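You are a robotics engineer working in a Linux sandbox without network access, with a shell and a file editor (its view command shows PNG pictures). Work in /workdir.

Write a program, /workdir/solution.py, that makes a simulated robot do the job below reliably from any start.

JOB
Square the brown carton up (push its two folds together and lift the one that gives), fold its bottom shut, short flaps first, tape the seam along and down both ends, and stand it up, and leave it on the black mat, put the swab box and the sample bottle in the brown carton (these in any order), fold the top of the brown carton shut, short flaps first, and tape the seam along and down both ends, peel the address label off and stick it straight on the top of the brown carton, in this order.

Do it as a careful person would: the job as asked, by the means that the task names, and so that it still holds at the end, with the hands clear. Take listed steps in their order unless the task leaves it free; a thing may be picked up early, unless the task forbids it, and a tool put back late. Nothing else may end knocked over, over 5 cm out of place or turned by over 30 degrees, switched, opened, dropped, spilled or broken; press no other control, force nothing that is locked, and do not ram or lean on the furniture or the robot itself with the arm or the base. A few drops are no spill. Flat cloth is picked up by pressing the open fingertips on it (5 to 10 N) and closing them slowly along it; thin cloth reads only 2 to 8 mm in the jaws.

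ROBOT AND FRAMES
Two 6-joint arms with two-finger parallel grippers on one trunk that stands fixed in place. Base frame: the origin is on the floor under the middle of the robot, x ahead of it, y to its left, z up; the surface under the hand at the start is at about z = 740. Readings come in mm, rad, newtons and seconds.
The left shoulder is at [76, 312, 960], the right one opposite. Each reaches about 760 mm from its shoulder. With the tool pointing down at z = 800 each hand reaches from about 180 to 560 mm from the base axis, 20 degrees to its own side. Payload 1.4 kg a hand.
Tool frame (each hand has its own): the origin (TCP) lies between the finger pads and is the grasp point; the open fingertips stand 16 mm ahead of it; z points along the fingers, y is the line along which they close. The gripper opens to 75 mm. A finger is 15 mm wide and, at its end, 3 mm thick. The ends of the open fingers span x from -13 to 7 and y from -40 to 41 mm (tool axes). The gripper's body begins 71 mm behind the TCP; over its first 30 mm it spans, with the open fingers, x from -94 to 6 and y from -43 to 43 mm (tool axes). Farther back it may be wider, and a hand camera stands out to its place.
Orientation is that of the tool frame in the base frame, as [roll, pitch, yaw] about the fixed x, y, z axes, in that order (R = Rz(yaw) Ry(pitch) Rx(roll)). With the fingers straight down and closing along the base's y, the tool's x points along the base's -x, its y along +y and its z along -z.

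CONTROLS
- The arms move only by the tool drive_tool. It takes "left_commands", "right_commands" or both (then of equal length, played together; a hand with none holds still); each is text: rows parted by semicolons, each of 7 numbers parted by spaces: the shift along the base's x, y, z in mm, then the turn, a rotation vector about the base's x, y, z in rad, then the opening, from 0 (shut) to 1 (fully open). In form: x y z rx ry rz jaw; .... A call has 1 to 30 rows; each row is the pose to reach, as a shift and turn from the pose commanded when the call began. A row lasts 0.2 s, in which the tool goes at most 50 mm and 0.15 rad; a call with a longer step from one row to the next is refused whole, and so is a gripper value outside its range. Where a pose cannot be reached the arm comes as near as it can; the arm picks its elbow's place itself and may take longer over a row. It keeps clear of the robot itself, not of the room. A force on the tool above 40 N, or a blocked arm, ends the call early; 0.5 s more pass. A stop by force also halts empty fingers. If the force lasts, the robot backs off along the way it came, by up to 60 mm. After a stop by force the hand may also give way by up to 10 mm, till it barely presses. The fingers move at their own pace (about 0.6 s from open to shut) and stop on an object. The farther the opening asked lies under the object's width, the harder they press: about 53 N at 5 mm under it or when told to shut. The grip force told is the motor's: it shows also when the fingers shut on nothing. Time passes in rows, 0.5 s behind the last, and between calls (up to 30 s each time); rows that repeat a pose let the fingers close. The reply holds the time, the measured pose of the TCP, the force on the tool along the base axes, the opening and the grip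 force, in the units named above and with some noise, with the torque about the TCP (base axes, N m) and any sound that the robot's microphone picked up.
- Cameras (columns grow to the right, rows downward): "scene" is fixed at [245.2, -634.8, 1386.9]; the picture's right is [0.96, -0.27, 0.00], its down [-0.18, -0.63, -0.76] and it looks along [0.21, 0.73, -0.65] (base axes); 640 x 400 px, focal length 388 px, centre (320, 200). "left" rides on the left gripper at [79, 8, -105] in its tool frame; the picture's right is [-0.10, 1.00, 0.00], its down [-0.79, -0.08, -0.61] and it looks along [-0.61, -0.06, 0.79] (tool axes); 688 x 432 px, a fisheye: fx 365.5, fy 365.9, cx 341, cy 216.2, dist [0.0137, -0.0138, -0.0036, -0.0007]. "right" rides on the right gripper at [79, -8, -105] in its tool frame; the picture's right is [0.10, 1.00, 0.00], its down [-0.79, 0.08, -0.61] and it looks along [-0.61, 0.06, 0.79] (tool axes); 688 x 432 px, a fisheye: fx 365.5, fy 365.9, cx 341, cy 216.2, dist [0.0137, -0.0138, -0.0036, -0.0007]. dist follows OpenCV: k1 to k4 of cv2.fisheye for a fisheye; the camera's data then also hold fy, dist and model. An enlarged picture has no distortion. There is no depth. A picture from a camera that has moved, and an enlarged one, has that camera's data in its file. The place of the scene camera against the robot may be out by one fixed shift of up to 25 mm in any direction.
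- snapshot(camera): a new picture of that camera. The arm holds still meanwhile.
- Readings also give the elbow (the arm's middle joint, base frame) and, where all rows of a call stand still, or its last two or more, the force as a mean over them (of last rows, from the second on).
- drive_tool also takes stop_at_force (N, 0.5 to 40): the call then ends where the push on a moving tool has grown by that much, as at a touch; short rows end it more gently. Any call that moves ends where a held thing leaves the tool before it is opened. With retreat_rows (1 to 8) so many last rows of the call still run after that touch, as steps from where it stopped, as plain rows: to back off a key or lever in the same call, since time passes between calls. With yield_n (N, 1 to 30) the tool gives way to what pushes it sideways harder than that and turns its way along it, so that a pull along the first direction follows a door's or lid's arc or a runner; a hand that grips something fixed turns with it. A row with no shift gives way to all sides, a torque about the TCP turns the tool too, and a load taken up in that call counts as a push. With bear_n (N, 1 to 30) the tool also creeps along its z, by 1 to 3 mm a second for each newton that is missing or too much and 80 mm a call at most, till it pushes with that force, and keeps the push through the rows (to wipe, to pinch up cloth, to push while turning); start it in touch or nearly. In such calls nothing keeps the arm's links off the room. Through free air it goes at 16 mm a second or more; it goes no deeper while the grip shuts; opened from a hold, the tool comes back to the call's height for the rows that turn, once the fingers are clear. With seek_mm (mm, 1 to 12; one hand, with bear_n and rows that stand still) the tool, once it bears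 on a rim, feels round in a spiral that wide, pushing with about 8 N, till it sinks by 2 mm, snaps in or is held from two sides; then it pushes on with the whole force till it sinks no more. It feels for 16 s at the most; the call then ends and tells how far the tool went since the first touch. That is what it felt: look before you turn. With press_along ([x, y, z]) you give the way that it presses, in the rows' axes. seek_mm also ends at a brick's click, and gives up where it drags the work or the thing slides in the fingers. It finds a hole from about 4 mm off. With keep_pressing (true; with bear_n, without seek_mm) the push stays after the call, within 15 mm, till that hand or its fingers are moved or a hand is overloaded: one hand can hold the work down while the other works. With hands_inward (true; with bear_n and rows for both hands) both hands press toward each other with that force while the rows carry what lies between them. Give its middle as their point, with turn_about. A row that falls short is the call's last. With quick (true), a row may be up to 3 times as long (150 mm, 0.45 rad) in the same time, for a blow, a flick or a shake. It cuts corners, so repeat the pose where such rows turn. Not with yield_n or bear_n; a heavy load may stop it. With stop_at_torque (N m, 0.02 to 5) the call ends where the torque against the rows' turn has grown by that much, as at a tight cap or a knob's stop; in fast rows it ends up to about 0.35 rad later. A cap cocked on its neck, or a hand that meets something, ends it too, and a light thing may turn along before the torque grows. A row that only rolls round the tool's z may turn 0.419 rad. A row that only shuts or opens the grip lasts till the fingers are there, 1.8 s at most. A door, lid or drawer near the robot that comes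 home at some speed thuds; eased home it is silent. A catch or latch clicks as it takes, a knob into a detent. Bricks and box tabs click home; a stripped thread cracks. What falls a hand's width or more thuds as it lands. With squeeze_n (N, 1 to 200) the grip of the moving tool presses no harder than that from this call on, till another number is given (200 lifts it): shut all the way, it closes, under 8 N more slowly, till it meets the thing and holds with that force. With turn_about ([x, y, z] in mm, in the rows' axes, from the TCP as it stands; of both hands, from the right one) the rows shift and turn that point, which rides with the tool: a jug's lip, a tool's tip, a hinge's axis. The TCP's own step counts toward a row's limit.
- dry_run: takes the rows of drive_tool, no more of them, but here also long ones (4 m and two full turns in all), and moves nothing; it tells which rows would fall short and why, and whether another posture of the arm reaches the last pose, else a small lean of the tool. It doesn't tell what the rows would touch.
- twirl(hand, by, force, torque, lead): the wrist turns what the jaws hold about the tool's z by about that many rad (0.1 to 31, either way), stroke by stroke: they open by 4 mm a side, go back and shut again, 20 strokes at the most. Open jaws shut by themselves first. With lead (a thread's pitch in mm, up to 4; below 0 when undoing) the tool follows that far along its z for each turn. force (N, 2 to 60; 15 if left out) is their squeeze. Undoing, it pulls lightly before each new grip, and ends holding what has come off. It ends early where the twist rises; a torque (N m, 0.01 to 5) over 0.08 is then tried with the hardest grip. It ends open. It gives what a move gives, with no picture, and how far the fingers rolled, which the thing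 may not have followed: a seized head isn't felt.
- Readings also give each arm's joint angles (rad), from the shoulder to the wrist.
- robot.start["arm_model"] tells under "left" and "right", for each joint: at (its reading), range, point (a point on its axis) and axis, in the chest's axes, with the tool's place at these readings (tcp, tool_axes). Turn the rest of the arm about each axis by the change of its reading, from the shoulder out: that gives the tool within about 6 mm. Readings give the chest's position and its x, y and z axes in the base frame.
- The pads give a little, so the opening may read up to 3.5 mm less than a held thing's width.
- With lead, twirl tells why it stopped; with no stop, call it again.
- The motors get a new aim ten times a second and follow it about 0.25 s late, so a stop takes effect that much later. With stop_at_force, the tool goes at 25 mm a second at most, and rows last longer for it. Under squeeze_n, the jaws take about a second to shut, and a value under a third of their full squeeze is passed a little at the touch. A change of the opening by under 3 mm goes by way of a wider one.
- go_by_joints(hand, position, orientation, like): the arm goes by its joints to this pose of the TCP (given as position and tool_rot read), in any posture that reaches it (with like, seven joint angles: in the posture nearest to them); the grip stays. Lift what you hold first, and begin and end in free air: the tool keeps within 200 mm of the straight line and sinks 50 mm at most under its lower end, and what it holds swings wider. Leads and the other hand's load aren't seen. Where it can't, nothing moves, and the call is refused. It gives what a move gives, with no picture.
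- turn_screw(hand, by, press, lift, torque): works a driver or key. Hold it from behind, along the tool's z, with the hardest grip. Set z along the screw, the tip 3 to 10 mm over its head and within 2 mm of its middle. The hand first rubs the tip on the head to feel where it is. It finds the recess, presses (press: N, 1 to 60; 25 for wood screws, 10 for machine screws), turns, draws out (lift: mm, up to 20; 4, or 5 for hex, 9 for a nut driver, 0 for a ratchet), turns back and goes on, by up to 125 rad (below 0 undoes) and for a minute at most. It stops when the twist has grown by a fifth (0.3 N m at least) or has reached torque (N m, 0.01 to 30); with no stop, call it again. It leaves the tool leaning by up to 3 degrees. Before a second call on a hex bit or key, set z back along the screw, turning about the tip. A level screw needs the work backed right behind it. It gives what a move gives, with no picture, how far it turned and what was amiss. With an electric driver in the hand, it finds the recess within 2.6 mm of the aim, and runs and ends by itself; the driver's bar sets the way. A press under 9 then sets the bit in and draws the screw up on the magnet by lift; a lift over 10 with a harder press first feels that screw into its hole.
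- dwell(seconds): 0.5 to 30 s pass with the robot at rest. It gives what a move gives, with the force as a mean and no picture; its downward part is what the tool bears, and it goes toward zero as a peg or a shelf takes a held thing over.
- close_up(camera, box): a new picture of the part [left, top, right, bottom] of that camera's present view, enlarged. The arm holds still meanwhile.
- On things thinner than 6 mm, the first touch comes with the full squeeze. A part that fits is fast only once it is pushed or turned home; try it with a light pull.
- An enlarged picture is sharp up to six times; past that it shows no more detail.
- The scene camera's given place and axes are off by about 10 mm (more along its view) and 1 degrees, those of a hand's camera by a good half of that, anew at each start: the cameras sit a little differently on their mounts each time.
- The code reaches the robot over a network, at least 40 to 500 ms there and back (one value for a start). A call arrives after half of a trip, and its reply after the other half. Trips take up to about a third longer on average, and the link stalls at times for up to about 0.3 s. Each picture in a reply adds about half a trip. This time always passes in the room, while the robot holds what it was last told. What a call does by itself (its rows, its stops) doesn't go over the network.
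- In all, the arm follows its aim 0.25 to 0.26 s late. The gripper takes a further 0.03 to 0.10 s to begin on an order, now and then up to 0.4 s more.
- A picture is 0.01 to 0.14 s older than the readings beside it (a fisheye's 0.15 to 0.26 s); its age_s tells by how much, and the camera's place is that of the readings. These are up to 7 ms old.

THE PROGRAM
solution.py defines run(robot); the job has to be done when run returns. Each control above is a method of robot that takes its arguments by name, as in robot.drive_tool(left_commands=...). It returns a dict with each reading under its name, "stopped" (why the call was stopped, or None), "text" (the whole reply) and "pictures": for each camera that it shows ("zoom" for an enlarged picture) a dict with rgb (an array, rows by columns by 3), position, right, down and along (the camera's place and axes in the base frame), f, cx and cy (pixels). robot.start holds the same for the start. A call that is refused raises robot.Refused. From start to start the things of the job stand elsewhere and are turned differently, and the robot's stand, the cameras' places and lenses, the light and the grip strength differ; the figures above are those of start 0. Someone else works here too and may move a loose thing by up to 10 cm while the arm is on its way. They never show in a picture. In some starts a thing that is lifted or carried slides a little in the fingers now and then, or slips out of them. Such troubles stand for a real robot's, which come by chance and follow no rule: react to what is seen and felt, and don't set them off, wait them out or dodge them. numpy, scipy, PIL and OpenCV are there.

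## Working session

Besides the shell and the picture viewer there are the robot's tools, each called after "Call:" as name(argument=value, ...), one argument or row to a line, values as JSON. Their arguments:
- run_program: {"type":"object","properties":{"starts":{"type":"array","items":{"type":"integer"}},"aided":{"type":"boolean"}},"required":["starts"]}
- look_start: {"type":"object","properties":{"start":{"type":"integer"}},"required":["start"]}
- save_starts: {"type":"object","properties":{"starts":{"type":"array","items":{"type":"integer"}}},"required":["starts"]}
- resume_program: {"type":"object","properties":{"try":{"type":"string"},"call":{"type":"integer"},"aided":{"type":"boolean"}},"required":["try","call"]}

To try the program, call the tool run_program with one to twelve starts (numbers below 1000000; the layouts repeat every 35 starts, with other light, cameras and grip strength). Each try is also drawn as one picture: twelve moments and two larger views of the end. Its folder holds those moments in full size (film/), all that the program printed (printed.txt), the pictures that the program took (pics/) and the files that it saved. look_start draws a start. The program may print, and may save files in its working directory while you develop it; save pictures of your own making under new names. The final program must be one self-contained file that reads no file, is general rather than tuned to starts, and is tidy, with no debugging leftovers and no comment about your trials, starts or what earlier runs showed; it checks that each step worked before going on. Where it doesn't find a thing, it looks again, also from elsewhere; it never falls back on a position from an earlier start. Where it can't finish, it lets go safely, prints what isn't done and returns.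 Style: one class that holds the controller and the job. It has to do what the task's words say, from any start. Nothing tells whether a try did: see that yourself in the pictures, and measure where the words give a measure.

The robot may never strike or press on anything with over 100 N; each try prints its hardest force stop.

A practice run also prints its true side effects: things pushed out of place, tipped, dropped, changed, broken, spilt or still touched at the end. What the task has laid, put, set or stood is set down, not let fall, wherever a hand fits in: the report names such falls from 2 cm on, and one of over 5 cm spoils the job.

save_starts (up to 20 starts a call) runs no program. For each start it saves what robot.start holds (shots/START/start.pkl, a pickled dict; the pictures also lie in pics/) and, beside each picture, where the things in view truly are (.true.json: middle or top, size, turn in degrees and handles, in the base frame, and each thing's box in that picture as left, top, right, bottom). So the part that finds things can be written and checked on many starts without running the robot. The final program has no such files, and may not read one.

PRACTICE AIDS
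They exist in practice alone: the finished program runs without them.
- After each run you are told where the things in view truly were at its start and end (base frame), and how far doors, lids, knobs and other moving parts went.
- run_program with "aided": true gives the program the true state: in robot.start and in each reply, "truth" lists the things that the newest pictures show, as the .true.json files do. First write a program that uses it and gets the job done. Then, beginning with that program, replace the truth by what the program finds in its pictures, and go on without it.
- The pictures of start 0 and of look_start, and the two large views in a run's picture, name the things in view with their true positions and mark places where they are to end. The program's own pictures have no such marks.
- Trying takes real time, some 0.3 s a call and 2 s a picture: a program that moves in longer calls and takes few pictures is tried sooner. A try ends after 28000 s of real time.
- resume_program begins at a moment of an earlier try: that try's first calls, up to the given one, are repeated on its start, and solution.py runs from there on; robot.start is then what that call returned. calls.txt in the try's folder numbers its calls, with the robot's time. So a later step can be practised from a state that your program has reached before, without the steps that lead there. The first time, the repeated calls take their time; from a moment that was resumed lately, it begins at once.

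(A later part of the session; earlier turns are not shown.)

Call:
run_program(
  starts=[26],
  aided=true,
)

```text
start 26: the program ran to its end; ended at 70 s after 40 calls; force stops 0; side effects: none; picture: runs/051_start26/film.png
truly, at the start (base frame, mm): brown carton middle [343.0, -55.0, 744.0], turned 26.0 degrees; black mat top [335.0, -50.0, 742.0], turned -90.0 degrees; swab box middle [361.0, 213.0, 760.0], turned 72.0 degrees; brown carton inside top [362.0, -96.0, 815.0], turned 26.0 degrees; sample bottle middle [252.0, 272.0, 777.0], turned -164.0 degrees; address label middle [469.0, 233.0, 815.0], turned -91.0 degrees; brown carton left bottom flap middle [351.0, -143.0, 750.0], turned to 0.0 degrees (shut 90.0, open 0.0); brown carton left wall middle [315.0, -68.0, 750.0], turned to 2.0 degrees (shut 90.0, open 0.0); brown carton front bottom flap middle [380.0, -133.0, 744.0], turned to 0.0 degrees (shut 90.0, open 0.0); brown carton left top flap middle [280.0, 6.0, 750.0], turned to 0.0 degrees (shut 90.0, open 0.0); brown carton front top flap middle [305.0, 22.0, 744.0], turned to 0.0 degrees (shut 90.0, open 0.0); brown carton back top flap middle [431.0, 83.0, 753.0], turned to 0.0 degrees (shut 90.0, open 0.0); brown carton back bottom flap middle [506.0, -73.0, 753.0], turned to 0.0 degrees (shut 90.0, open 0.0); brown carton back wall middle [469.0, 5.0, 753.0], turned to 178.0 degrees (shut 90.0, open 0.0); brown carton right top flap middle [460.0, 93.0, 746.0], turned to -0.0 degrees (shut 90.0, open 0.0); red tape gun middle [362.0, -352.0, 769.0], turned 8.0 degrees
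truly, at the end (base frame, mm): brown carton middle [343.0, 20.0, 744.0], turned -68.0 degrees; black mat top [335.0, -50.0, 742.0], turned -90.0 degrees; swab box middle [366.0, 220.0, 760.0], turned 77.0 degrees; brown carton inside top [302.0, 3.0, 815.0], turned -68.0 degrees; sample bottle middle [252.0, 272.0, 777.0], turned -164.0 degrees; address label middle [469.0, 233.0, 815.0], turned -91.0 degrees; brown carton back bottom flap middle [316.0, -142.0, 752.0], turned to 0.5 degrees (shut 90.0, open 0.0); red tape gun middle [362.0, -352.0, 769.0], turned 8.0 degrees; brown carton back wall middle [396.0, -109.0, 753.0], turned to 178.0 degrees (shut 90.0, open 0.0); brown carton left wall middle [331.0, 48.0, 750.0], turned to 2.0 degrees (shut 90.0, open 0.0); brown carton left top flap middle [407.0, 79.0, 750.0], turned to 0.4 degrees (shut 90.0, open 0.0); label feeder middle [495.0, 232.0, 777.0], turned -91.0 degrees; brown carton left bottom flap middle [255.0, 16.0, 750.0], turned to 0.0 degrees (shut 90.0, open 0.0); brown carton front top flap middle [423.0, 53.0, 744.0], turned to 0.0 degrees (shut 90.0, open 0.0); brown carton front bottom flap middle [263.0, -13.0, 744.0], turned to 0.1 degrees (shut 90.0, open 0.0); brown carton back top flap middle [476.0, -76.0, 752.0], turned to 0.4 degrees (shut 90.0, open 0.0)
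truly, parts that move: brown carton left bottom flap turns from 90 (shut) to 0 (open) degrees: 0 at the start, 0 to 0 on the way, 0 at the end; brown carton left wall turns from 90 (shut) to 0 (open) degrees: 2 at the start, 2 to 2 on the way, 2 at the end; brown carton front bottom flap turns from 90 (shut) to 0 (open) degrees: 0 at the start, 0 to 0.1 on the way, 0.1 at the end; brown carton left top flap turns from 90 (shut) to 0 (open) degrees: 0 at the start, 0 to 0.4 on the way, 0.4 at the end; brown carton front top flap turns from 90 (shut) to 0 (open) degrees: 0 at the start, 0 to 0.1 on the way, 0 at the end; brown carton back top flap turns from 90 (shut) to 0 (open) degrees: 0 at the start, 0 to 0.7 on the way, 0.4 at the end; brown carton back bottom flap turns from 90 (shut) to 0 (open) degrees: 0 at the start, 0 to 0.8 on the way, 0.5 at the end; brown carton back wall turns from 90 (shut) to 0 (open) degrees: 178 at the start, 178 to 178 on the way, 178 at the end
```

```bash
cd /workdir; ./last; python3 - <<'E'
import sys; sys.path.insert(0,'dev')
from lib import *
import glob
np.set_printoptions(precision=2)
L=pickle.load(open(sorted(glob.glob('runs/*_start26/lag.pkl'))[-1],'rb'))
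for h in H:
    E=[e for e in L if e[0]==h][8:]; qc=np.array([e[1] for e in E]); qr=np.array([e[2] for e in E]); dq=np.diff(qc,axis=0); lag=np.degrees(qr-qc)[1:]
    print(h,'fk-read',np.array([e[6] for e in E]).mean(0),np.array([e[6] for e in E]).std(0))
    for j in range(6):
        m=np.abs(dq[:,j])>.03; X=np.c_[np.ones(m.sum()),np.sign(dq[m,j])]; c=np.linalg.lstsq(X,lag[m,j],rcond=None)[0]; print(j,c,(lag[m,j]-X@c).std().round(2))
for n in range(0,35,3):
    S=pickle.load(open('shots/%d/start.pkl'%n,'rb')); print(S['left_position'],S['right_position'],S['pictures']['scene']['position'])
E
```

```text
/workdir/runs/051_start26
6 (array([405.9, -24.3,   0. ]), 26.0) [347.8  59.9 752.5] [ 462.2 -106.8  755.2] [-1.1  2.1  6.5] [-1.3 -0.2 10. ]
   (array([366.7, -43.1,   0. ]), -5.0) [363.9  63.7 752.4] [ 367.  -135.7  755.6] [-5.1  2.4 10.7] [ 5.9 -0.2  6.3]
   (array([365.5, -44.5,   0. ]), -7.0)
12 (array([365.5, -44.5,   0. ]), -7.0) [307.6  38.9 751.2] [ 422.7 -128.1  753.9] [-2.1 -1.8  6.1] [ 0.8 -0.2 17.9]
   (array([368.6, -40.1,   0. ]), -36.0) [358.2  63.  751.1] [ 371.4 -136.6  755.3] [-5.2  1.2 13.1] [ 5.4 -0.1  9.5]
   (array([364.8, -42.9,   0. ]), -41.0)
3 (array([364.8, -42.9,   0. ]), -41.0) [329.3  51.4 751.8] [ 398.3 -136.9  755.4] [-0.3 -0.4  3.4] [-0.6 -0.6  9.7]
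   (array([371.6, -43.4,   0. ]), -65.0) [376.2  59.4 752.2] [ 358.5 -137.   755.8] [-0.6 -0.5  3.4] [ 3.7 -0.8  6.5]
   (array([369.2, -44.9,   0. ]), -68.0)
NO PICS
left fk-read [-0.04  0.05  0.02] [0.21 0.27 0.2 ]
0 [-0.06 -0.05] 0.17
1 [ 0.01 -0.1 ] 0.14
2 [ 0.04 -0.15] 0.12
3 [-0.09 -0.06] 0.16
4 [-0.04 -0.26] 0.16
5 [-0.08 -0.22] 0.19
right fk-read [ 0.01 -0.12  0.05] [0.23 0.19 0.25]
0 [-0.   -0.07] 0.14
1 [ 0.18 -0.03] 0.17
2 [-0.13 -0.07] 0.25
3 [-0.01 -0.15] 0.24
4 [-0.01 -0.14] 0.13
5 [ 0.04 -0.07] 0.2
[250.6, 474.1, 973.9] [312.5, -114.1, 974.9] [ 245.2 -634.8 1386.9]
[313.0, 241.2, 974.7] [272.8, -12.6, 975.2] [ 283.8 -608.3 1353.6]
[253.8, 303.2, 1000.7] [272.5, -13.4, 975.9] [ 113.7 -555.  1465.5]
[242.9, 486.5, 974.2] [263.5, -74.2, 1018.5] [ 117.4 -496.8 1517.1]
[265.8, 458.5, 974.3] [296.5, -154.3, 975.9] [ 326.2 -678.  1401.4]
[232.5, 491.0, 1017.2] [269.3, -49.9, 1002.9] [  94.9 -832.6 1610.1]
[314.2, 236.4, 974.7] [270.7, -45.0, 974.7] [  35.  1321.3 1745.6]
[318.2, 357.8, 1024.7] [271.9, -27.1, 974.7] [-389.1 1161.7 1810. ]
[296.8, 338.2, 975.6] [274.2, 1.0, 975.8] [-320.7 1571.4 2210.5]
[293.1, 161.0, 974.6] [264.2, -71.8, 974.8] [ 359.2  719.9 1309.7]
[233.6, 489.0, 1015.1] [270.0, -42.4, 974.7] [ 306.5 -634.7 1402. ]
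[246.6, 477.3, 974.0] [320.4, -93.6, 975.0] [ 365.6 -593.2 1495.5]
```

```bash
cd /workdir; ls; ls dev; ls runs | tail -30; cat last
```

```text
dev
last
pics
runs
shots
solution.py
start0
view
__pycache__
cal1.py
cal2.py
fitk.py
geo.py
lib.py
mont.py
reach.py
rect.py
s1.py
s2.py
s3.py
s4.py
s5.py
s6.py
s7.py
s8.py
sheet.py
shots.py
t1.py
vis.py
024_start3
025_start3
026_start3
027_start3
028_start3
029_start3
030_start3
031_start3
032_start3
033_start3
034_start3
035_start3
036_start3
037_start3
038_start3
039_start3
040_start3
041_start3
042_start3
043_start3
044_start3
045_start3
046_start3
047_start3
048_start3
049_start3
050_start14
050_start4
050_start9
051_start26
#!/bin/bash
# show log of last run; montage of its pictures in view/a.png
R=$(ls -d /workdir/runs/* | sort -V | tail -1); echo $R
cat $R/log.txt | cut -c1-${W:-200} | tail -${N:-90}
P=$(ls $R/pics/*.png 2>/dev/null| grep -v '/000_' | tail -${K:-9})
[ -z "$P" ] && echo NO PICS; [ -n "$P" ] && python3 /workdir/dev/mont.py a ${C:-3} ${S:-0.8} $P
exit 0
```

```bash
cd /workdir; cat dev/lib.py; cat dev/geo.py
```

```text
import numpy as np, math, pickle, os, cv2
from scipy.spatial.transform import Rotation as Rot
np.set_printoptions(precision=1,suppress=True,linewidth=170)
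A=lambda *a: np.array(a,float)
def unit(v):
    v=np.asarray(v,float); return v/np.linalg.norm(v)
def rv(v): return Rot.from_rotvec(np.asarray(v,float)).as_matrix()
def logR(R): return Rot.from_matrix(R).as_rotvec()
def rx(d): return rv([math.radians(d),0,0])
def ry(d): return rv([0,math.radians(d),0])
def rz(d): return rv([0,0,math.radians(d)])
DOWN=np.diag([-1.,1,-1])
def frame(z,x=None,y=None):
    z=unit(z)
    if x is not None:
        x=np.asarray(x,float); x=unit(x-z*(x@z)); y=np.cross(z,x)
    else:
        y=np.asarray(y,float); y=unit(y-z*(y@z)); x=np.cross(y,z)
    return np.c_[x,y,z]
H=('left','right')
KP=A(300,350,350,14,13,8)
class Kin:
    def __init__(s,m,chest=A(0,0,960)):
        k=[0,1,3,4,5,6]
        s.at=np.array(m['at'])[k]; s.lim=np.array(m['range'])[k]
        s.pt=np.array(m['point'])[k]+chest; s.ax=np.array([unit(m['axis'][i]) for i in k])
        s.tcp=np.array(m['tcp'])+chest
        s.R=Rot.from_matrix(np.array(m['tool_axes']).T).as_matrix()
    def fk(s,q,full=False):
        R=np.eye(3);t=np.zeros(3);P=[];X=[]
        for i in range(6):
            P.append(R@s.pt[i]+t);X.append(R@s.ax[i])
            a=s.ax[i];th=q[i]-s.at[i]
            K=np.array([[0,-a[2],a[1]],[a[2],0,-a[0]],[-a[1],a[0],0]])
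            Q=np.eye(3)+math.sin(th)*K+(1-math.cos(th))*K@K
            t=t+R@(s.pt[i]-Q@s.pt[i]);R=R@Q
        p=R@s.tcp+t;R=R@s.R
        if full: return p,R,np.array(P),np.array(X)
        return p,R
    def ik(s,p,R,q0=None,n=60):
        q=np.array(s.at if q0 is None else q0,float)
        for _ in range(n):
            pp,RR,P,X=s.fk(q,True)
            e=np.r_[p-pp,200*logR(R@RR.T)]
            if np.linalg.norm(e)<0.2:break
            J=np.r_[np.cross(X,pp-P).T,200*X.T]
            d=np.linalg.solve(J.T@J+100*np.eye(6),J.T@e)
            d*=min(1,0.4/(np.abs(d).max()+1e-9))
            q=np.clip(q+d,s.lim[:,0],s.lim[:,1])
        return q,np.linalg.norm(e)
    def margin(s,q): return np.minimum(q-s.lim[:,0],s.lim[:,1]-q)
class Dev:
    def __init__(s,robot,state=None):
        s.robot=robot; s.r=dict(robot.start); s.n=0; s.T={}
        if state:
            d=pickle.load(open(state,'rb')); s.__dict__.update(d)
        else:
            s.kin={h:Kin(robot.start['arm_model'][h]) for h in H}
            s.scene={k:v for k,v in robot.start['pictures']['scene'].items() if k!='rgb'}
            s.cmd={h:s.pose(h) for h in H}; s.jaw={h:1.0 for h in H}
        s.upd(robot.start)
    def save(s,name='end'):
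        pickle.dump({k:v for k,v in s.__dict__.items() if k!='robot'},open(name+'.pkl','wb'))
        print('SAVED',name,'call',s.n)
    def upd(s,r):
        for k,v in r.items():
            if k not in('pictures',): s.r[k]=v
        s.seen=set()
        for t in r.get('truth',[]) or []:
            s.T[t['name']]=t; s.seen.add(t['name'])
        return r
    def call(s,name,**kw):
        s.n+=1
        r=s.upd(getattr(s.robot,name)(**kw))
        known=('stops so far','time','left_','right_','chest','left joints allow','right joints allow','taken')
        for l in r['text'].split('\n'):
            if l and not l.startswith(known) and 'times; it has' not in l: print('   [%d] %s'%(s.n,l.split('; the commanded pose now')[0][:230]))
        return r
    def pose(s,h):
        return np.array(s.r[h+'_position']),Rot.from_euler('xyz',s.r[h+'_tool_rot']).as_matrix()
    def q(s,h): return np.array(s.r[h+'_joint angles'])[[0,1,3,4,5,6]]
    def F(s,h): return np.array(s.r[h+'_ft_force'])
    def show(s,h,tag=''):
        p,R=s.pose(h)
        with open('data.pkl','ab') as f: pickle.dump((h,s.cmd[h],s.q(h),s.F(h),np.array(s.r[h+'_ft_torque']),s.kin[h],(p,R)),f)
        print('%s[%d t%.1f] %s p%s lag%s dR%s F%s M%s w%.1f g%.0f q%s'%(tag,s.n,s.r['time'],h[0],p,p-s.cmd[h][0],np.degrees(logR(R@s.cmd[h][1].T)),s.F(h),np.round(s.r[h+'_ft_torque'],2).tolist(),s.r[h+'_width'],s.r[h+'_gripper_force'],np.round(s.q(h),2).tolist()))
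    def go(s,left=None,right=None,v=35,w=0.12,hold=0,**kw):
        """left/right: list of waypoints (p,R,jaw); None entries keep"""
        way={h:x for h,x in(('left',left),('right',right)) if x is not None}
        for h in way:
            if isinstance(way[h],tuple): way[h]=[way[h]]
        N=max(len(x) for x in way.values())
        rows={h:[] for h in way}; cur={h:(s.cmd[h][0],s.cmd[h][1],s.jaw[h]) for h in way}
        for i in range(N):
            nxt={};n=1
            for h in way:
                x=way[h][min(i,len(way[h])-1)]; x=tuple(x)+(None,)*(3-len(x))
                nxt[h]=tuple(cur[h][k] if x[k] is None else (np.asarray(x[k],float) if k<2 else x[k]) for k in range(3))
                n=max(n,math.ceil(np.linalg.norm(nxt[h][0]-cur[h][0])/v-1e-6),math.ceil(np.linalg.norm(logR(nxt[h][1]@cur[h][1].T))/w-1e-6))
            for h in way:
                d=logR(nxt[h][1]@cur[h][1].T)
                for k in range(1,n+1):
                    f=k/n
                    rows[h].append((cur[h][0]+f*(nxt[h][0]-cur[h][0]),rv(f*d)@cur[h][1],cur[h][2]+f*(nxt[h][2]-cur[h][2])))
            cur=nxt
        for h in way: rows[h]+= [rows[h][-1]]*hold
        M=len(rows[h]); i=0
        while i<M:
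            j=min(M,i+30)
            for h in way:
                for k in range(i,j):
                    if np.linalg.norm(logR(rows[h][k][1]@s.cmd[h][1].T))>2.9: j=k;break
            a={}
            for h in way:
                p0,R0=s.cmd[h]
                a[h+'_commands']=';'.join('%.2f %.2f %.2f %.4f %.4f %.4f %.3f'%(*(p-p0),*logR(R@R0.T),jw) for p,R,jw in rows[h][i:j])
            r=s.call('drive_tool',**a,**kw)
            for h in way:
                s.cmd[h]=rows[h][j-1][:2]; s.jaw[h]=rows[h][j-1][2]
            if 'out of reach' in r['text'] and not r['stopped']: r['stopped']='reach'
            if r['stopped']=='reach' and getattr(s,'strict',1): raise RuntimeError('reach')
            if r['stopped']:
                pass
                for h in way: s.cmd[h]=s.pose(h)
                return r
            i=j
        return r
    def push(s,h,way,F,M=(0,0,0)):
        '''command that holds pose way while exerting F'''
        p,R,j=way; k=s.kin[h]; q,e=k.ik(p,R,s.q(h)); pp,RR,P,X=k.fk(q,True)
        tau=np.cross(X,(pp-P)/1000)@np.asarray(F,float)+X@np.asarray(M,float)
        p2,R2=k.fk(q+tau/KP)
        return (p+p2-pp,R2@RR.T@R,j)
    def snap(s,cam='scene'):
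        return s.call('snapshot',camera=cam)['pictures'][cam]
    def zoom(s,cam,box):
        return s.call('close_up',camera=cam,box=[int(b) for b in box])['pictures']['zoom']
    def zoomat(s,p,rad=150):
        c=s.scene; d=np.asarray(p)-c['position']; z=d@c['along']
        u=c['cx']+c['f']*(d@c['right'])/z; v=c['cy']+c['f']*(d@c['down'])/z; r=c['f']*rad/z
        return s.zoom('scene',[max(0,u-1.6*r),max(0,v-r),min(640,u+1.6*r),min(400,v+r)])
    def carton(s,tag=''):
        o=[]
        for n,t in s.T.items():
            if n.startswith('brown carton ') and 'now' in t:
                w=n.split()[2:]; o.append(''.join(x[0] for x in w).upper()+('=' if n in s.seen else '~')+'%d'%t['now'])
        t=s.T.get('brown carton')
        print(tag,'carton',(t['centre'],t['yaw'],t['tilt'],'' if 'brown carton' in s.seen else 'OLD') if t else None,' '.join(sorted(o)))
    def thing(s,n):
        print(n,{k:v for k,v in s.T.get(n,{}).items() if k not in('name','box')},'' if n in s.seen else 'OLD')

def tip(p,R,jaw=None):
    return (np.asarray(p,float)-R@A(-3,0,16),R,jaw)
def tolog():
    import sys
    sys.stdout=open('log.txt','w',buffering=1)
def hz(d,h,p,rad):
    pp,R=d.pose(h); s=1 if h=='left' else -1
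    c=dict(position=pp+R@A(79,8*s,-105),right=R@A(-.1*s,1,0),down=R@A(-.79,-.08*s,-.61),along=R@A(-.61,-.06*s,.79),f=365.5,cx=341,cy=216)
    v=np.asarray(p)-c['position']; x,y,z=v@c['right'],v@c['down'],v@c['along']
    r=math.hypot(x,y); th=math.atan2(r,z); u=c['cx']+c['f']*th*x/r; w=c['cy']+c['f']*th*y/r; k=c['f']*rad/np.linalg.norm(v)
    d.zoom(h,[max(0,u-k),max(0,w-k),min(688,u+k),min(432,w+k)])
def ang(d): return d.T['brown carton left wall']['now']
def tipof(d,h):
    p,R=d.pose(h); return p+R@A(-3,0,16)
sind=lambda a: math.sin(math.radians(a))
cosd=lambda a: math.cos(math.radians(a))
def brief(d,tag=''):
    print(tag,'[%d]'%d.n,' '.join('%s%s F%s'%(h[0],tipof(d,h),d.F(h)) for h in H),end=' '); d.carton()
GRIP=A(-75,-17,-3); ROLLER=A(141,-50,0)
def gun(P,G,jaw=0): return (np.asarray(P,float)+G@(GRIP-ROLLER),G@DOWN,jaw)
def roller(d,h='right'):
    p,R=d.pose(h); G=R@DOWN.T; return p-G@(GRIP-ROLLER)
def other(d,skip=('brown carton','black mat','swab','sample','green','blue','red tea')):
    for n,t in d.T.items():
        if n in d.seen and not n.startswith(skip): print('   T',n,{k:v for k,v in t.items() if k not in('name','box','size','handles')})
Z=A(0,0,1)
def Gof(beta,phi):
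    T=A(cosd(beta),sind(beta),0); gx=T*cosd(phi)-Z*sind(phi); gy=-T*sind(phi)-Z*cosd(phi)
    return np.c_[gx,gy,np.cross(gx,gy)]
GRIP2=A(-52,-17,-3); FL=rz(180)@DOWN; COM=A(10,-5,0)
def gun2(d,P,G,F=(0,0,0),h='right'):
    F=np.asarray(F,float); W=A(0,0,4.3)
    return d.push(h,(np.asarray(P,float)+G@(GRIP2-ROLLER),G@FL,0),W+F,np.cross(G@(ROLLER-GRIP2)/1000,F)+np.cross(G@(COM-GRIP2)/1000,W))
def roller2(d,h='right'):
    p,R=d.pose(h); G=R@FL.T; return p-G@(GRIP2-ROLLER)
def lookat(d,h,target,pos,up=None):
    """tool pose whose camera sits at pos and looks at target, best joint margin"""
    s=1 if h=='left' else -1
    C=np.c_[A(-.1*s,1,0),A(-.79,-.08*s,-.61),A(-.61,-.06*s,.79)]; C=Rot.from_matrix(C).as_matrix()
    a=unit(np.asarray(target,float)-pos); best=None; k=d.kin[h]
    for pitch in (8,20):
      for roll in range(0,360,20):
        W=frame(a,x=np.cross(a,A(.01,.02,1)))@rz(roll)@rx(-pitch); R=W@C.T; p=np.asarray(pos,float)-R@A(79,8*s,-105)
        q,e=k.ik(p,R,d.q(h),30); m=k.margin(q).min()-.15*np.abs(q-d.q(h)).max() if e<1 else -9
        if best is None or m>best[0]: best=(m,p,R)
    return best[1],best[2],None
def gunway(d,P,G,F=(0,0,0),h='right'):
    P0,G0,F0=getattr(d,'gs',None) or (roller2(d,h),d.pose(h)[1]@FL.T,np.zeros(3))
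    r=logR(G@G0.T); n=max(1,int(np.ceil(np.linalg.norm(r)/.1))); F=np.asarray(F,float); P=np.asarray(P,float)
    d.gs=(P,G,F)
    return [gun2(d,P0+(P-P0)*f,rv(r*f)@G0,F0+(F-F0)*f,h) for f in np.arange(1,n+1)/n]
SG={'left':1,'right':-1}
def pinch(d,C,half,pit,F,yaw=0,tilt=58):
    Y=rz(yaw)@A(0,1,0); o={}
    for h,s in SG.items():
        R=rz(yaw)@ry(-pit)@rx(-s*tilt)@DOWN
        o[h]=d.push(h,tip(C+s*Y*half,R,0),-s*Y*F)
    return o
def both(d,L,**k): return d.go(left=[x['left'] for x in L],right=[x['right'] for x in L],**k)
def wristF(d,h,pt=A(0,0,16)):
    """force of the tool on its surroundings, at a point, from the wrist joints' torques (lateral part only)"""
    k=d.kin[h]; pp,RR,P,X=k.fk(d.q(h),True)
    tau=np.cross(X,(pp-P)/1000)@d.F(h)+X@np.array(d.r[h+'_ft_torque'])
    J=np.cross(X,(pp+RR@pt-P)/1000); w=1/A(1.2,1.2,1.2,.12,.12,.1)
    return np.linalg.lstsq(J*w[:,None],tau*w,rcond=None)[0]
def st(d,tag):
    t=d.T['brown carton']; g=d.T['red tape gun']; w=[t['centre'],'' if 'brown carton' in d.seen else 'OLD']
    print(tag,'[%d]'%d.n,'rol',roller2(d),'F',d.F('right'),'C',w[:2],t['yaw'],t['tilt'],'fl',[d.T['brown carton %s bottom flap'%k]['now'] for k in('front','back')],'gun',g['yaw'],g['tilt'])
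def roll(d,P,G,F=(0,0,0),n=None,v=10,hold=1,gain=.7,**kw):
    """servo step of the roller; n: contact normal (errors along it are not corrected)"""
    b=getattr(d,'gb',np.zeros(3)); P=np.asarray(P,float)
    r=d.go(right=gunway(d,P+b,G,F),v=v,hold=hold,**kw)
    e=P-roller2(d)
    if n is not None: n=np.asarray(n,float); e=e-n*(e@n)
    d.gb=b+gain*e
    return r
def pol(az,r,z,tilt,jaw=0):
    return tip(A(60+r*cosd(az),300+r*sind(az),z),rz(az)@ry(-tilt)@DOWN,jaw)
import sys; sys.path.insert(0,'/workdir/dev')
from lib import *
K=pickle.load(open('/workdir/runs/018_start3/gun.pkl','rb'))['kin']
def hand(jaw=0):
    S=[]
    for s in(1,-1):
        for z,x0,x1,t in((14,-3,6,1.5),(6,-10,6,2),(-2,-17,6,2.5),(-12,-25,6,3.5),(-24,-33,4,5.5),(-38,-44,2,8),(-52,-75,0,11)):
            for x in np.linspace(x0,x1,int((x1-x0)/max(7,t*1.5))+2): S.append((x,s*(jaw*37.5+t),z,t))
    for x in np.linspace(-81,-3,5):
        for y in np.linspace(-29,29,4): S.append((x,y,-76,15))
    for z in(-105,-130,-155): S.append((-40,0,z,30))
    S.append((-78,0,-100,16))
    for x in(0,15,30,45,60,75): S.append((x,0,-125,7))
    S.append((93,0,-122,18))
    return np.array(S,float)
HS={}
def body(k,q,jaw=0):
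    p,R,P,X=k.fk(q,True); j=round(jaw,1)
    if j not in HS: HS[j]=hand(j)
    h=HS[j]; S=[np.c_[p+h[:,:3]@R.T,h[:,3]]]
    W=p+R@A(-44,0,-185)
    for a,b,r,n in((P[1],P[2],42,6),(P[2],P[3],40,8),(P[3],W,34,3),(W,W+X[4]*70,33,3)):
        S.append(np.c_[np.linspace(a,b,n),np.full(n,r)])
    return np.vstack(S)
def gunballs(P,G):
    S=[(141,-50,z,12.5) for z in(-15,0,15)]+[(125,-30,z,7) for z in(-20,0,20)]+[(x,-17,0,17) for x in range(-140,-30,20)]
    S+=[(37+30*cosd(a),7.5+30*sind(a),0,31) for a in range(0,360,45)]+[(105,-30,0,22)]
    S=np.array(S,float); return np.c_[P+(S[:,:3]-ROLLER)@G.T,S[:,3]]
def gap(a,b): return (np.linalg.norm(a[:,None,:3]-b[None,:,:3],axis=2)-a[:,None,3]-b[None,:,3]).min()
def boxgap(S,c,half,R=np.eye(3)):
    d=np.abs((S[:,:3]-c)@R)-half
    return (np.linalg.norm(np.maximum(d,0),axis=1)+np.minimum(d.max(1),0)-S[:,3]).min()
def solve(h,p,R,q0=None):
    k=K[h]; o=(-9,None)
    for s in ([q0] if q0 is not None else [])+[A(0,.5,1.6,.5,a,0) for a in(1.57,.8,2.3)]:
        q,e=k.ik(p,R,s,40); m=k.margin(q).min() if e<1 else -e/200
        if m>o[0]: o=(m,q)
        if m>0: break
    return o
def rack(S,M): return boxgap(S,A(M[0]+355,M[1]+680,1000),A(300,300,1000))
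def plat(S): return boxgap(S[:-20],A(0,0,840),A(168,440,28))
H0=hand(0)
def touch(hinge,out,a,r,R,L=70,W=98):
    """tip position for pressing a flap folded in by a deg: shifts outward until the hand just clears the flap"""
    u=-out*sind(a)+Z*cosd(a); n=out*cosd(a)+Z*sind(a); B=np.c_[u,n,np.cross(u,n)]
    for off in np.arange(0,60,.5):
        t=hinge+u*r+n*off; p=t-R@A(1.5,0,16)
        S=np.c_[p+H0[:,:3]@R.T,H0[:,3]]
        if boxgap(S,hinge+u*L/2,A(L/2,1.75,W),B)>=0: break
    return p,off
```

```bash
cd /workdir; for r in 013 014 026 029 032; do echo "=========== $r"; cat runs/${r}_start*/solution.py | grep -v '^import\|^from'; done
```

```text
=========== 013
def run(robot):
    tolog()
    d=Dev(robot)
    zl=744.5;zr=745
    RL=rx(-35)@DOWN; RR=rx(18)@DOWN
    x,y=380,0
    d.go(left=tip((x,y+190,800),RL,0),right=tip((x,y-182,800),RR,0))
    d.go(left=tip((x,y+190,zl),RL,0),right=tip((x,y-182,zr),RR,0),v=15)
    for F,dz in [(4,0),(12,0),(12,20),(20,20),(28,20),(28,40),(10,50)]:
        d.go(left=d.push('left',tip((x,y+174-dz**2/400,zl+dz),RL,0),(0,-F,F*dz/340)),right=d.push('right',tip((x,y-173,zr),RR,0),(0,F,0)),v=8,w=.05,hold=1)
        brief(d,F)
    def diag(th): return math.sqrt(200**2+140**2+2*200*140*cosd(th))
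    th=20; F=8
    for f in [.5,0]:
        hl=200*sind(th)*f; hr=140*sind(th)*(1-f); D=math.sqrt((diag(th)+7)**2-(hl-hr)**2)
        d.go(left=d.push('left',tip((x,y+D/2,zl+hl),rx(-25)@DOWN,0),(0,-F,0)),right=d.push('right',tip((x,y-D/2,zr+hr),RR,0),(0,F,0)),v=8,w=.05,hold=1); brief(d)
    yl=y+D/2
    def at(th,F):
        d.go(left=d.push('left',tip((x,yl,zl),rx(-25)@DOWN,0),(0,-F,0)),right=d.push('right',tip((x,yl-207-140*cosd(th),zr+140*sind(th)-min(12,th/4)),rx(18-th/9)@DOWN,0),(0,F,0)),v=8,w=.05,hold=1); brief(d,th)
    for th in [30,40,50,60,70,80,90]: at(th,3)
    d.zoomat(A(380,0,800),200)
    d.save('sq90')
    for th in [80,70,60,50,40]: at(th,0)
    d.call('dwell',seconds=10); brief(d)
    d.zoomat(A(380,0,800),200)
    d.save('held')
=========== 014
def run(robot):
    tolog()
    d=Dev(robot,'/workdir/runs/013_start3/sq90.pkl')
    x=380
    d.go(left=tip((x,200,790),rx(-25)@DOWN,0)); d.go(left=tip((x,300,930),DOWN,0)); brief(d)
    t0=tipof(d,'right'); a0=ang(d); R=d.pose('right')[1]
    def at(th,Fz=6):
        p=t0+140*A(0,-cosd(th)+cosd(a0),sind(th)-sind(a0))
        d.go(right=d.push('right',tip(p,R,0),(0,-Fz*cosd(th)*(th<90)+2,-Fz)),v=8,hold=1); brief(d,th)
    for th in [95,105,115,125,135]: at(th)
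    d.zoomat(A(380,0,800),200)
    d.save('over')
    for th in [125,115,105,95]: at(th,3)
    p=d.cmd['right'][0]
    for k in [10,20,40,80]:
        d.go(right=(p+A(0,-k,k/3),),v=8,hold=1); brief(d)
    d.call('dwell',seconds=10); brief(d)
    d.call('dwell',seconds=30); brief(d)
    d.zoomat(A(380,0,800),200)
    d.save('held')
=========== 026
SG={'left':1,'right':-1}
def pinch(d,C,half,pit,F,yaw=0,tilt=58):
    Y=rz(yaw)@A(0,1,0); o={}
    for h,s in SG.items():
        R=rz(yaw)@ry(-pit)@rx(-s*tilt)@DOWN
        o[h]=d.push(h,tip(C+s*Y*half,R,0),-s*Y*F)
    return o
def both(d,L,**k): return d.go(left=[x['left'] for x in L],right=[x['right'] for x in L],**k)
def run(robot):
    tolog()
    d=Dev(robot,'/workdir/runs/014_start3/held.pkl')
    C=A(380,63,817)
    both(d,[pinch(d,C+A(0,0,110),135,20,0),pinch(d,C+A(0,0,50),125,55,0),pinch(d,C,118,55,0)]); brief(d)
    both(d,[pinch(d,C,103,55,0),pinch(d,C,103,55,7)],v=6,hold=2); brief(d); d.zoomat(C,170)
    E=A(430,-20,0); L=[]
    for f in np.linspace(0,1,10):
        th=80*f; z=742+121*sind(th)+73*cosd(th)+12
        L.append(pinch(d,A(*(C+(E-C)*f)[:2],z),103,55-th,7))
    both(d,L[:5],v=15,w=.08,hold=1); brief(d)
    both(d,L[5:],v=15,w=.08,hold=1); brief(d); d.zoomat(E+Z*860,170)
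    both(d,[pinch(d,E+Z*861,103,-25,7)],v=5,hold=2); brief(d)
    both(d,[pinch(d,E+Z*861,103,-25,0),pinch(d,E+Z*861,125,-25,0)],v=8,hold=2); brief(d); d.zoomat(E+Z*860,170)
    for n in d.T:
        if 'flap' in n or 'wall' in n: print(n,d.T[n]['centre'])
    d.save('stood')
=========== 029
def run(robot):
    tolog()
    d=Dev(robot,'/workdir/runs/027_start3/short.pkl')
    C=A(420,-19,909.5)
    def sf(a,F,off=0,r=50):
        o={}
        for h,s in SG.items():
            u=A(0,-s*sind(a),cosd(a)); n=A(0,s*cosd(a),sind(a))
            R=ry(-8)@rx(-s*np.interp(a,[0,90,135,165],[50,25,15,0]))@DOWN
            o[h]=d.push(h,tip(C+A(-35,s*101.5,0)+u*r+n*(2.5+off),R,0),-n*F)
        return o
    def br(t): print(t,'%.0f'%d.r['time'],[d.T['brown carton %s bottom flap'%h]['now'] for h in H],d.F('left'),d.F('right'))
    d.call('dwell',seconds=10); br('rest')
    for top,wait in((141,0),(141,10),(141,20),(155,0),(165,0),(165,10)):
        both(d,[sf(a,2) for a in(75,90,105,120,135,top)],v=7,hold=2); br(top)
        if wait: d.call('dwell',seconds=wait); br('held')
        both(d,[sf(a,0) for a in(135,120,105,90,75,60)],v=7,hold=2); br('  back')
    d.call('dwell',seconds=20); br('rest'); d.carton()
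    d.save('short')
=========== 032
def run(robot):
    tolog()
    d=Dev(robot,'/workdir/runs/029_start3/short.pkl')
    C=A(420,-19.5,914.5); r=54
    RS={'right':ry(-15)@rx(38)@DOWN,'left':ry(-45)@rx(-25)@DOWN}
    SD={'left':-1,'right':1}
    tab={h:np.array([touch(C+A(s*71.5,0,0),A(s,0,0),a,r,RS[h])[0] for a in range(0,101,5)]) for h,s in SD.items()}
    def at(h,a): return A(*[np.interp(a,np.arange(0,101,5),tab[h][:,k]) for k in range(3)])
    def nrm(h,a): return A(SD[h]*cosd(a),0,sind(a))
    def lf(h,a,F,off=0): return d.push(h,(at(h,a)+nrm(h,a)*off,RS[h],0),-nrm(h,a)*F)
    def meas(h):
        p,R=d.pose(h); p=p+R@A(1.5,0,16)-RS[h]@A(1.5,0,16)
        aa=np.arange(0,100); return aa[np.argmin([np.linalg.norm(at(h,a)-p) for a in aa])]
    d.go(left=[tip(C+A(-35,70,95),ry(-20)@rx(-30)@DOWN),tip(C+A(-95,60,95),RS['left']),lf('left',0,0,20)],right=[tip(C+A(-35,-70,95),ry(-15)@rx(35)@DOWN),tip(C+A(105,0,90),RS['right']),lf('right',0,0,18)])
    d.go(v=6,**{h:lf(h,0,0) for h in H}); brief(d)
    F={h:2. for h in H}; a=0
    for i in range(22):
        m={h:meas(h) for h in H}
        for h in H: F[h]=float(np.clip(F[h]+.15*(a-m[h]),0,14))
        if min(m.values())>=87: break
        a=min(90,min(m.values())+12)
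        d.go(v=7,hold=1,**{h:lf(h,a,F[h]) for h in H})
        print('a',a,[meas(h) for h in H],np.round(list(F.values()),1),[wristF(d,h) for h in H]); brief(d)
    d.zoomat(C,150)
    d.call('dwell',seconds=6); brief(d); d.save('long')
```

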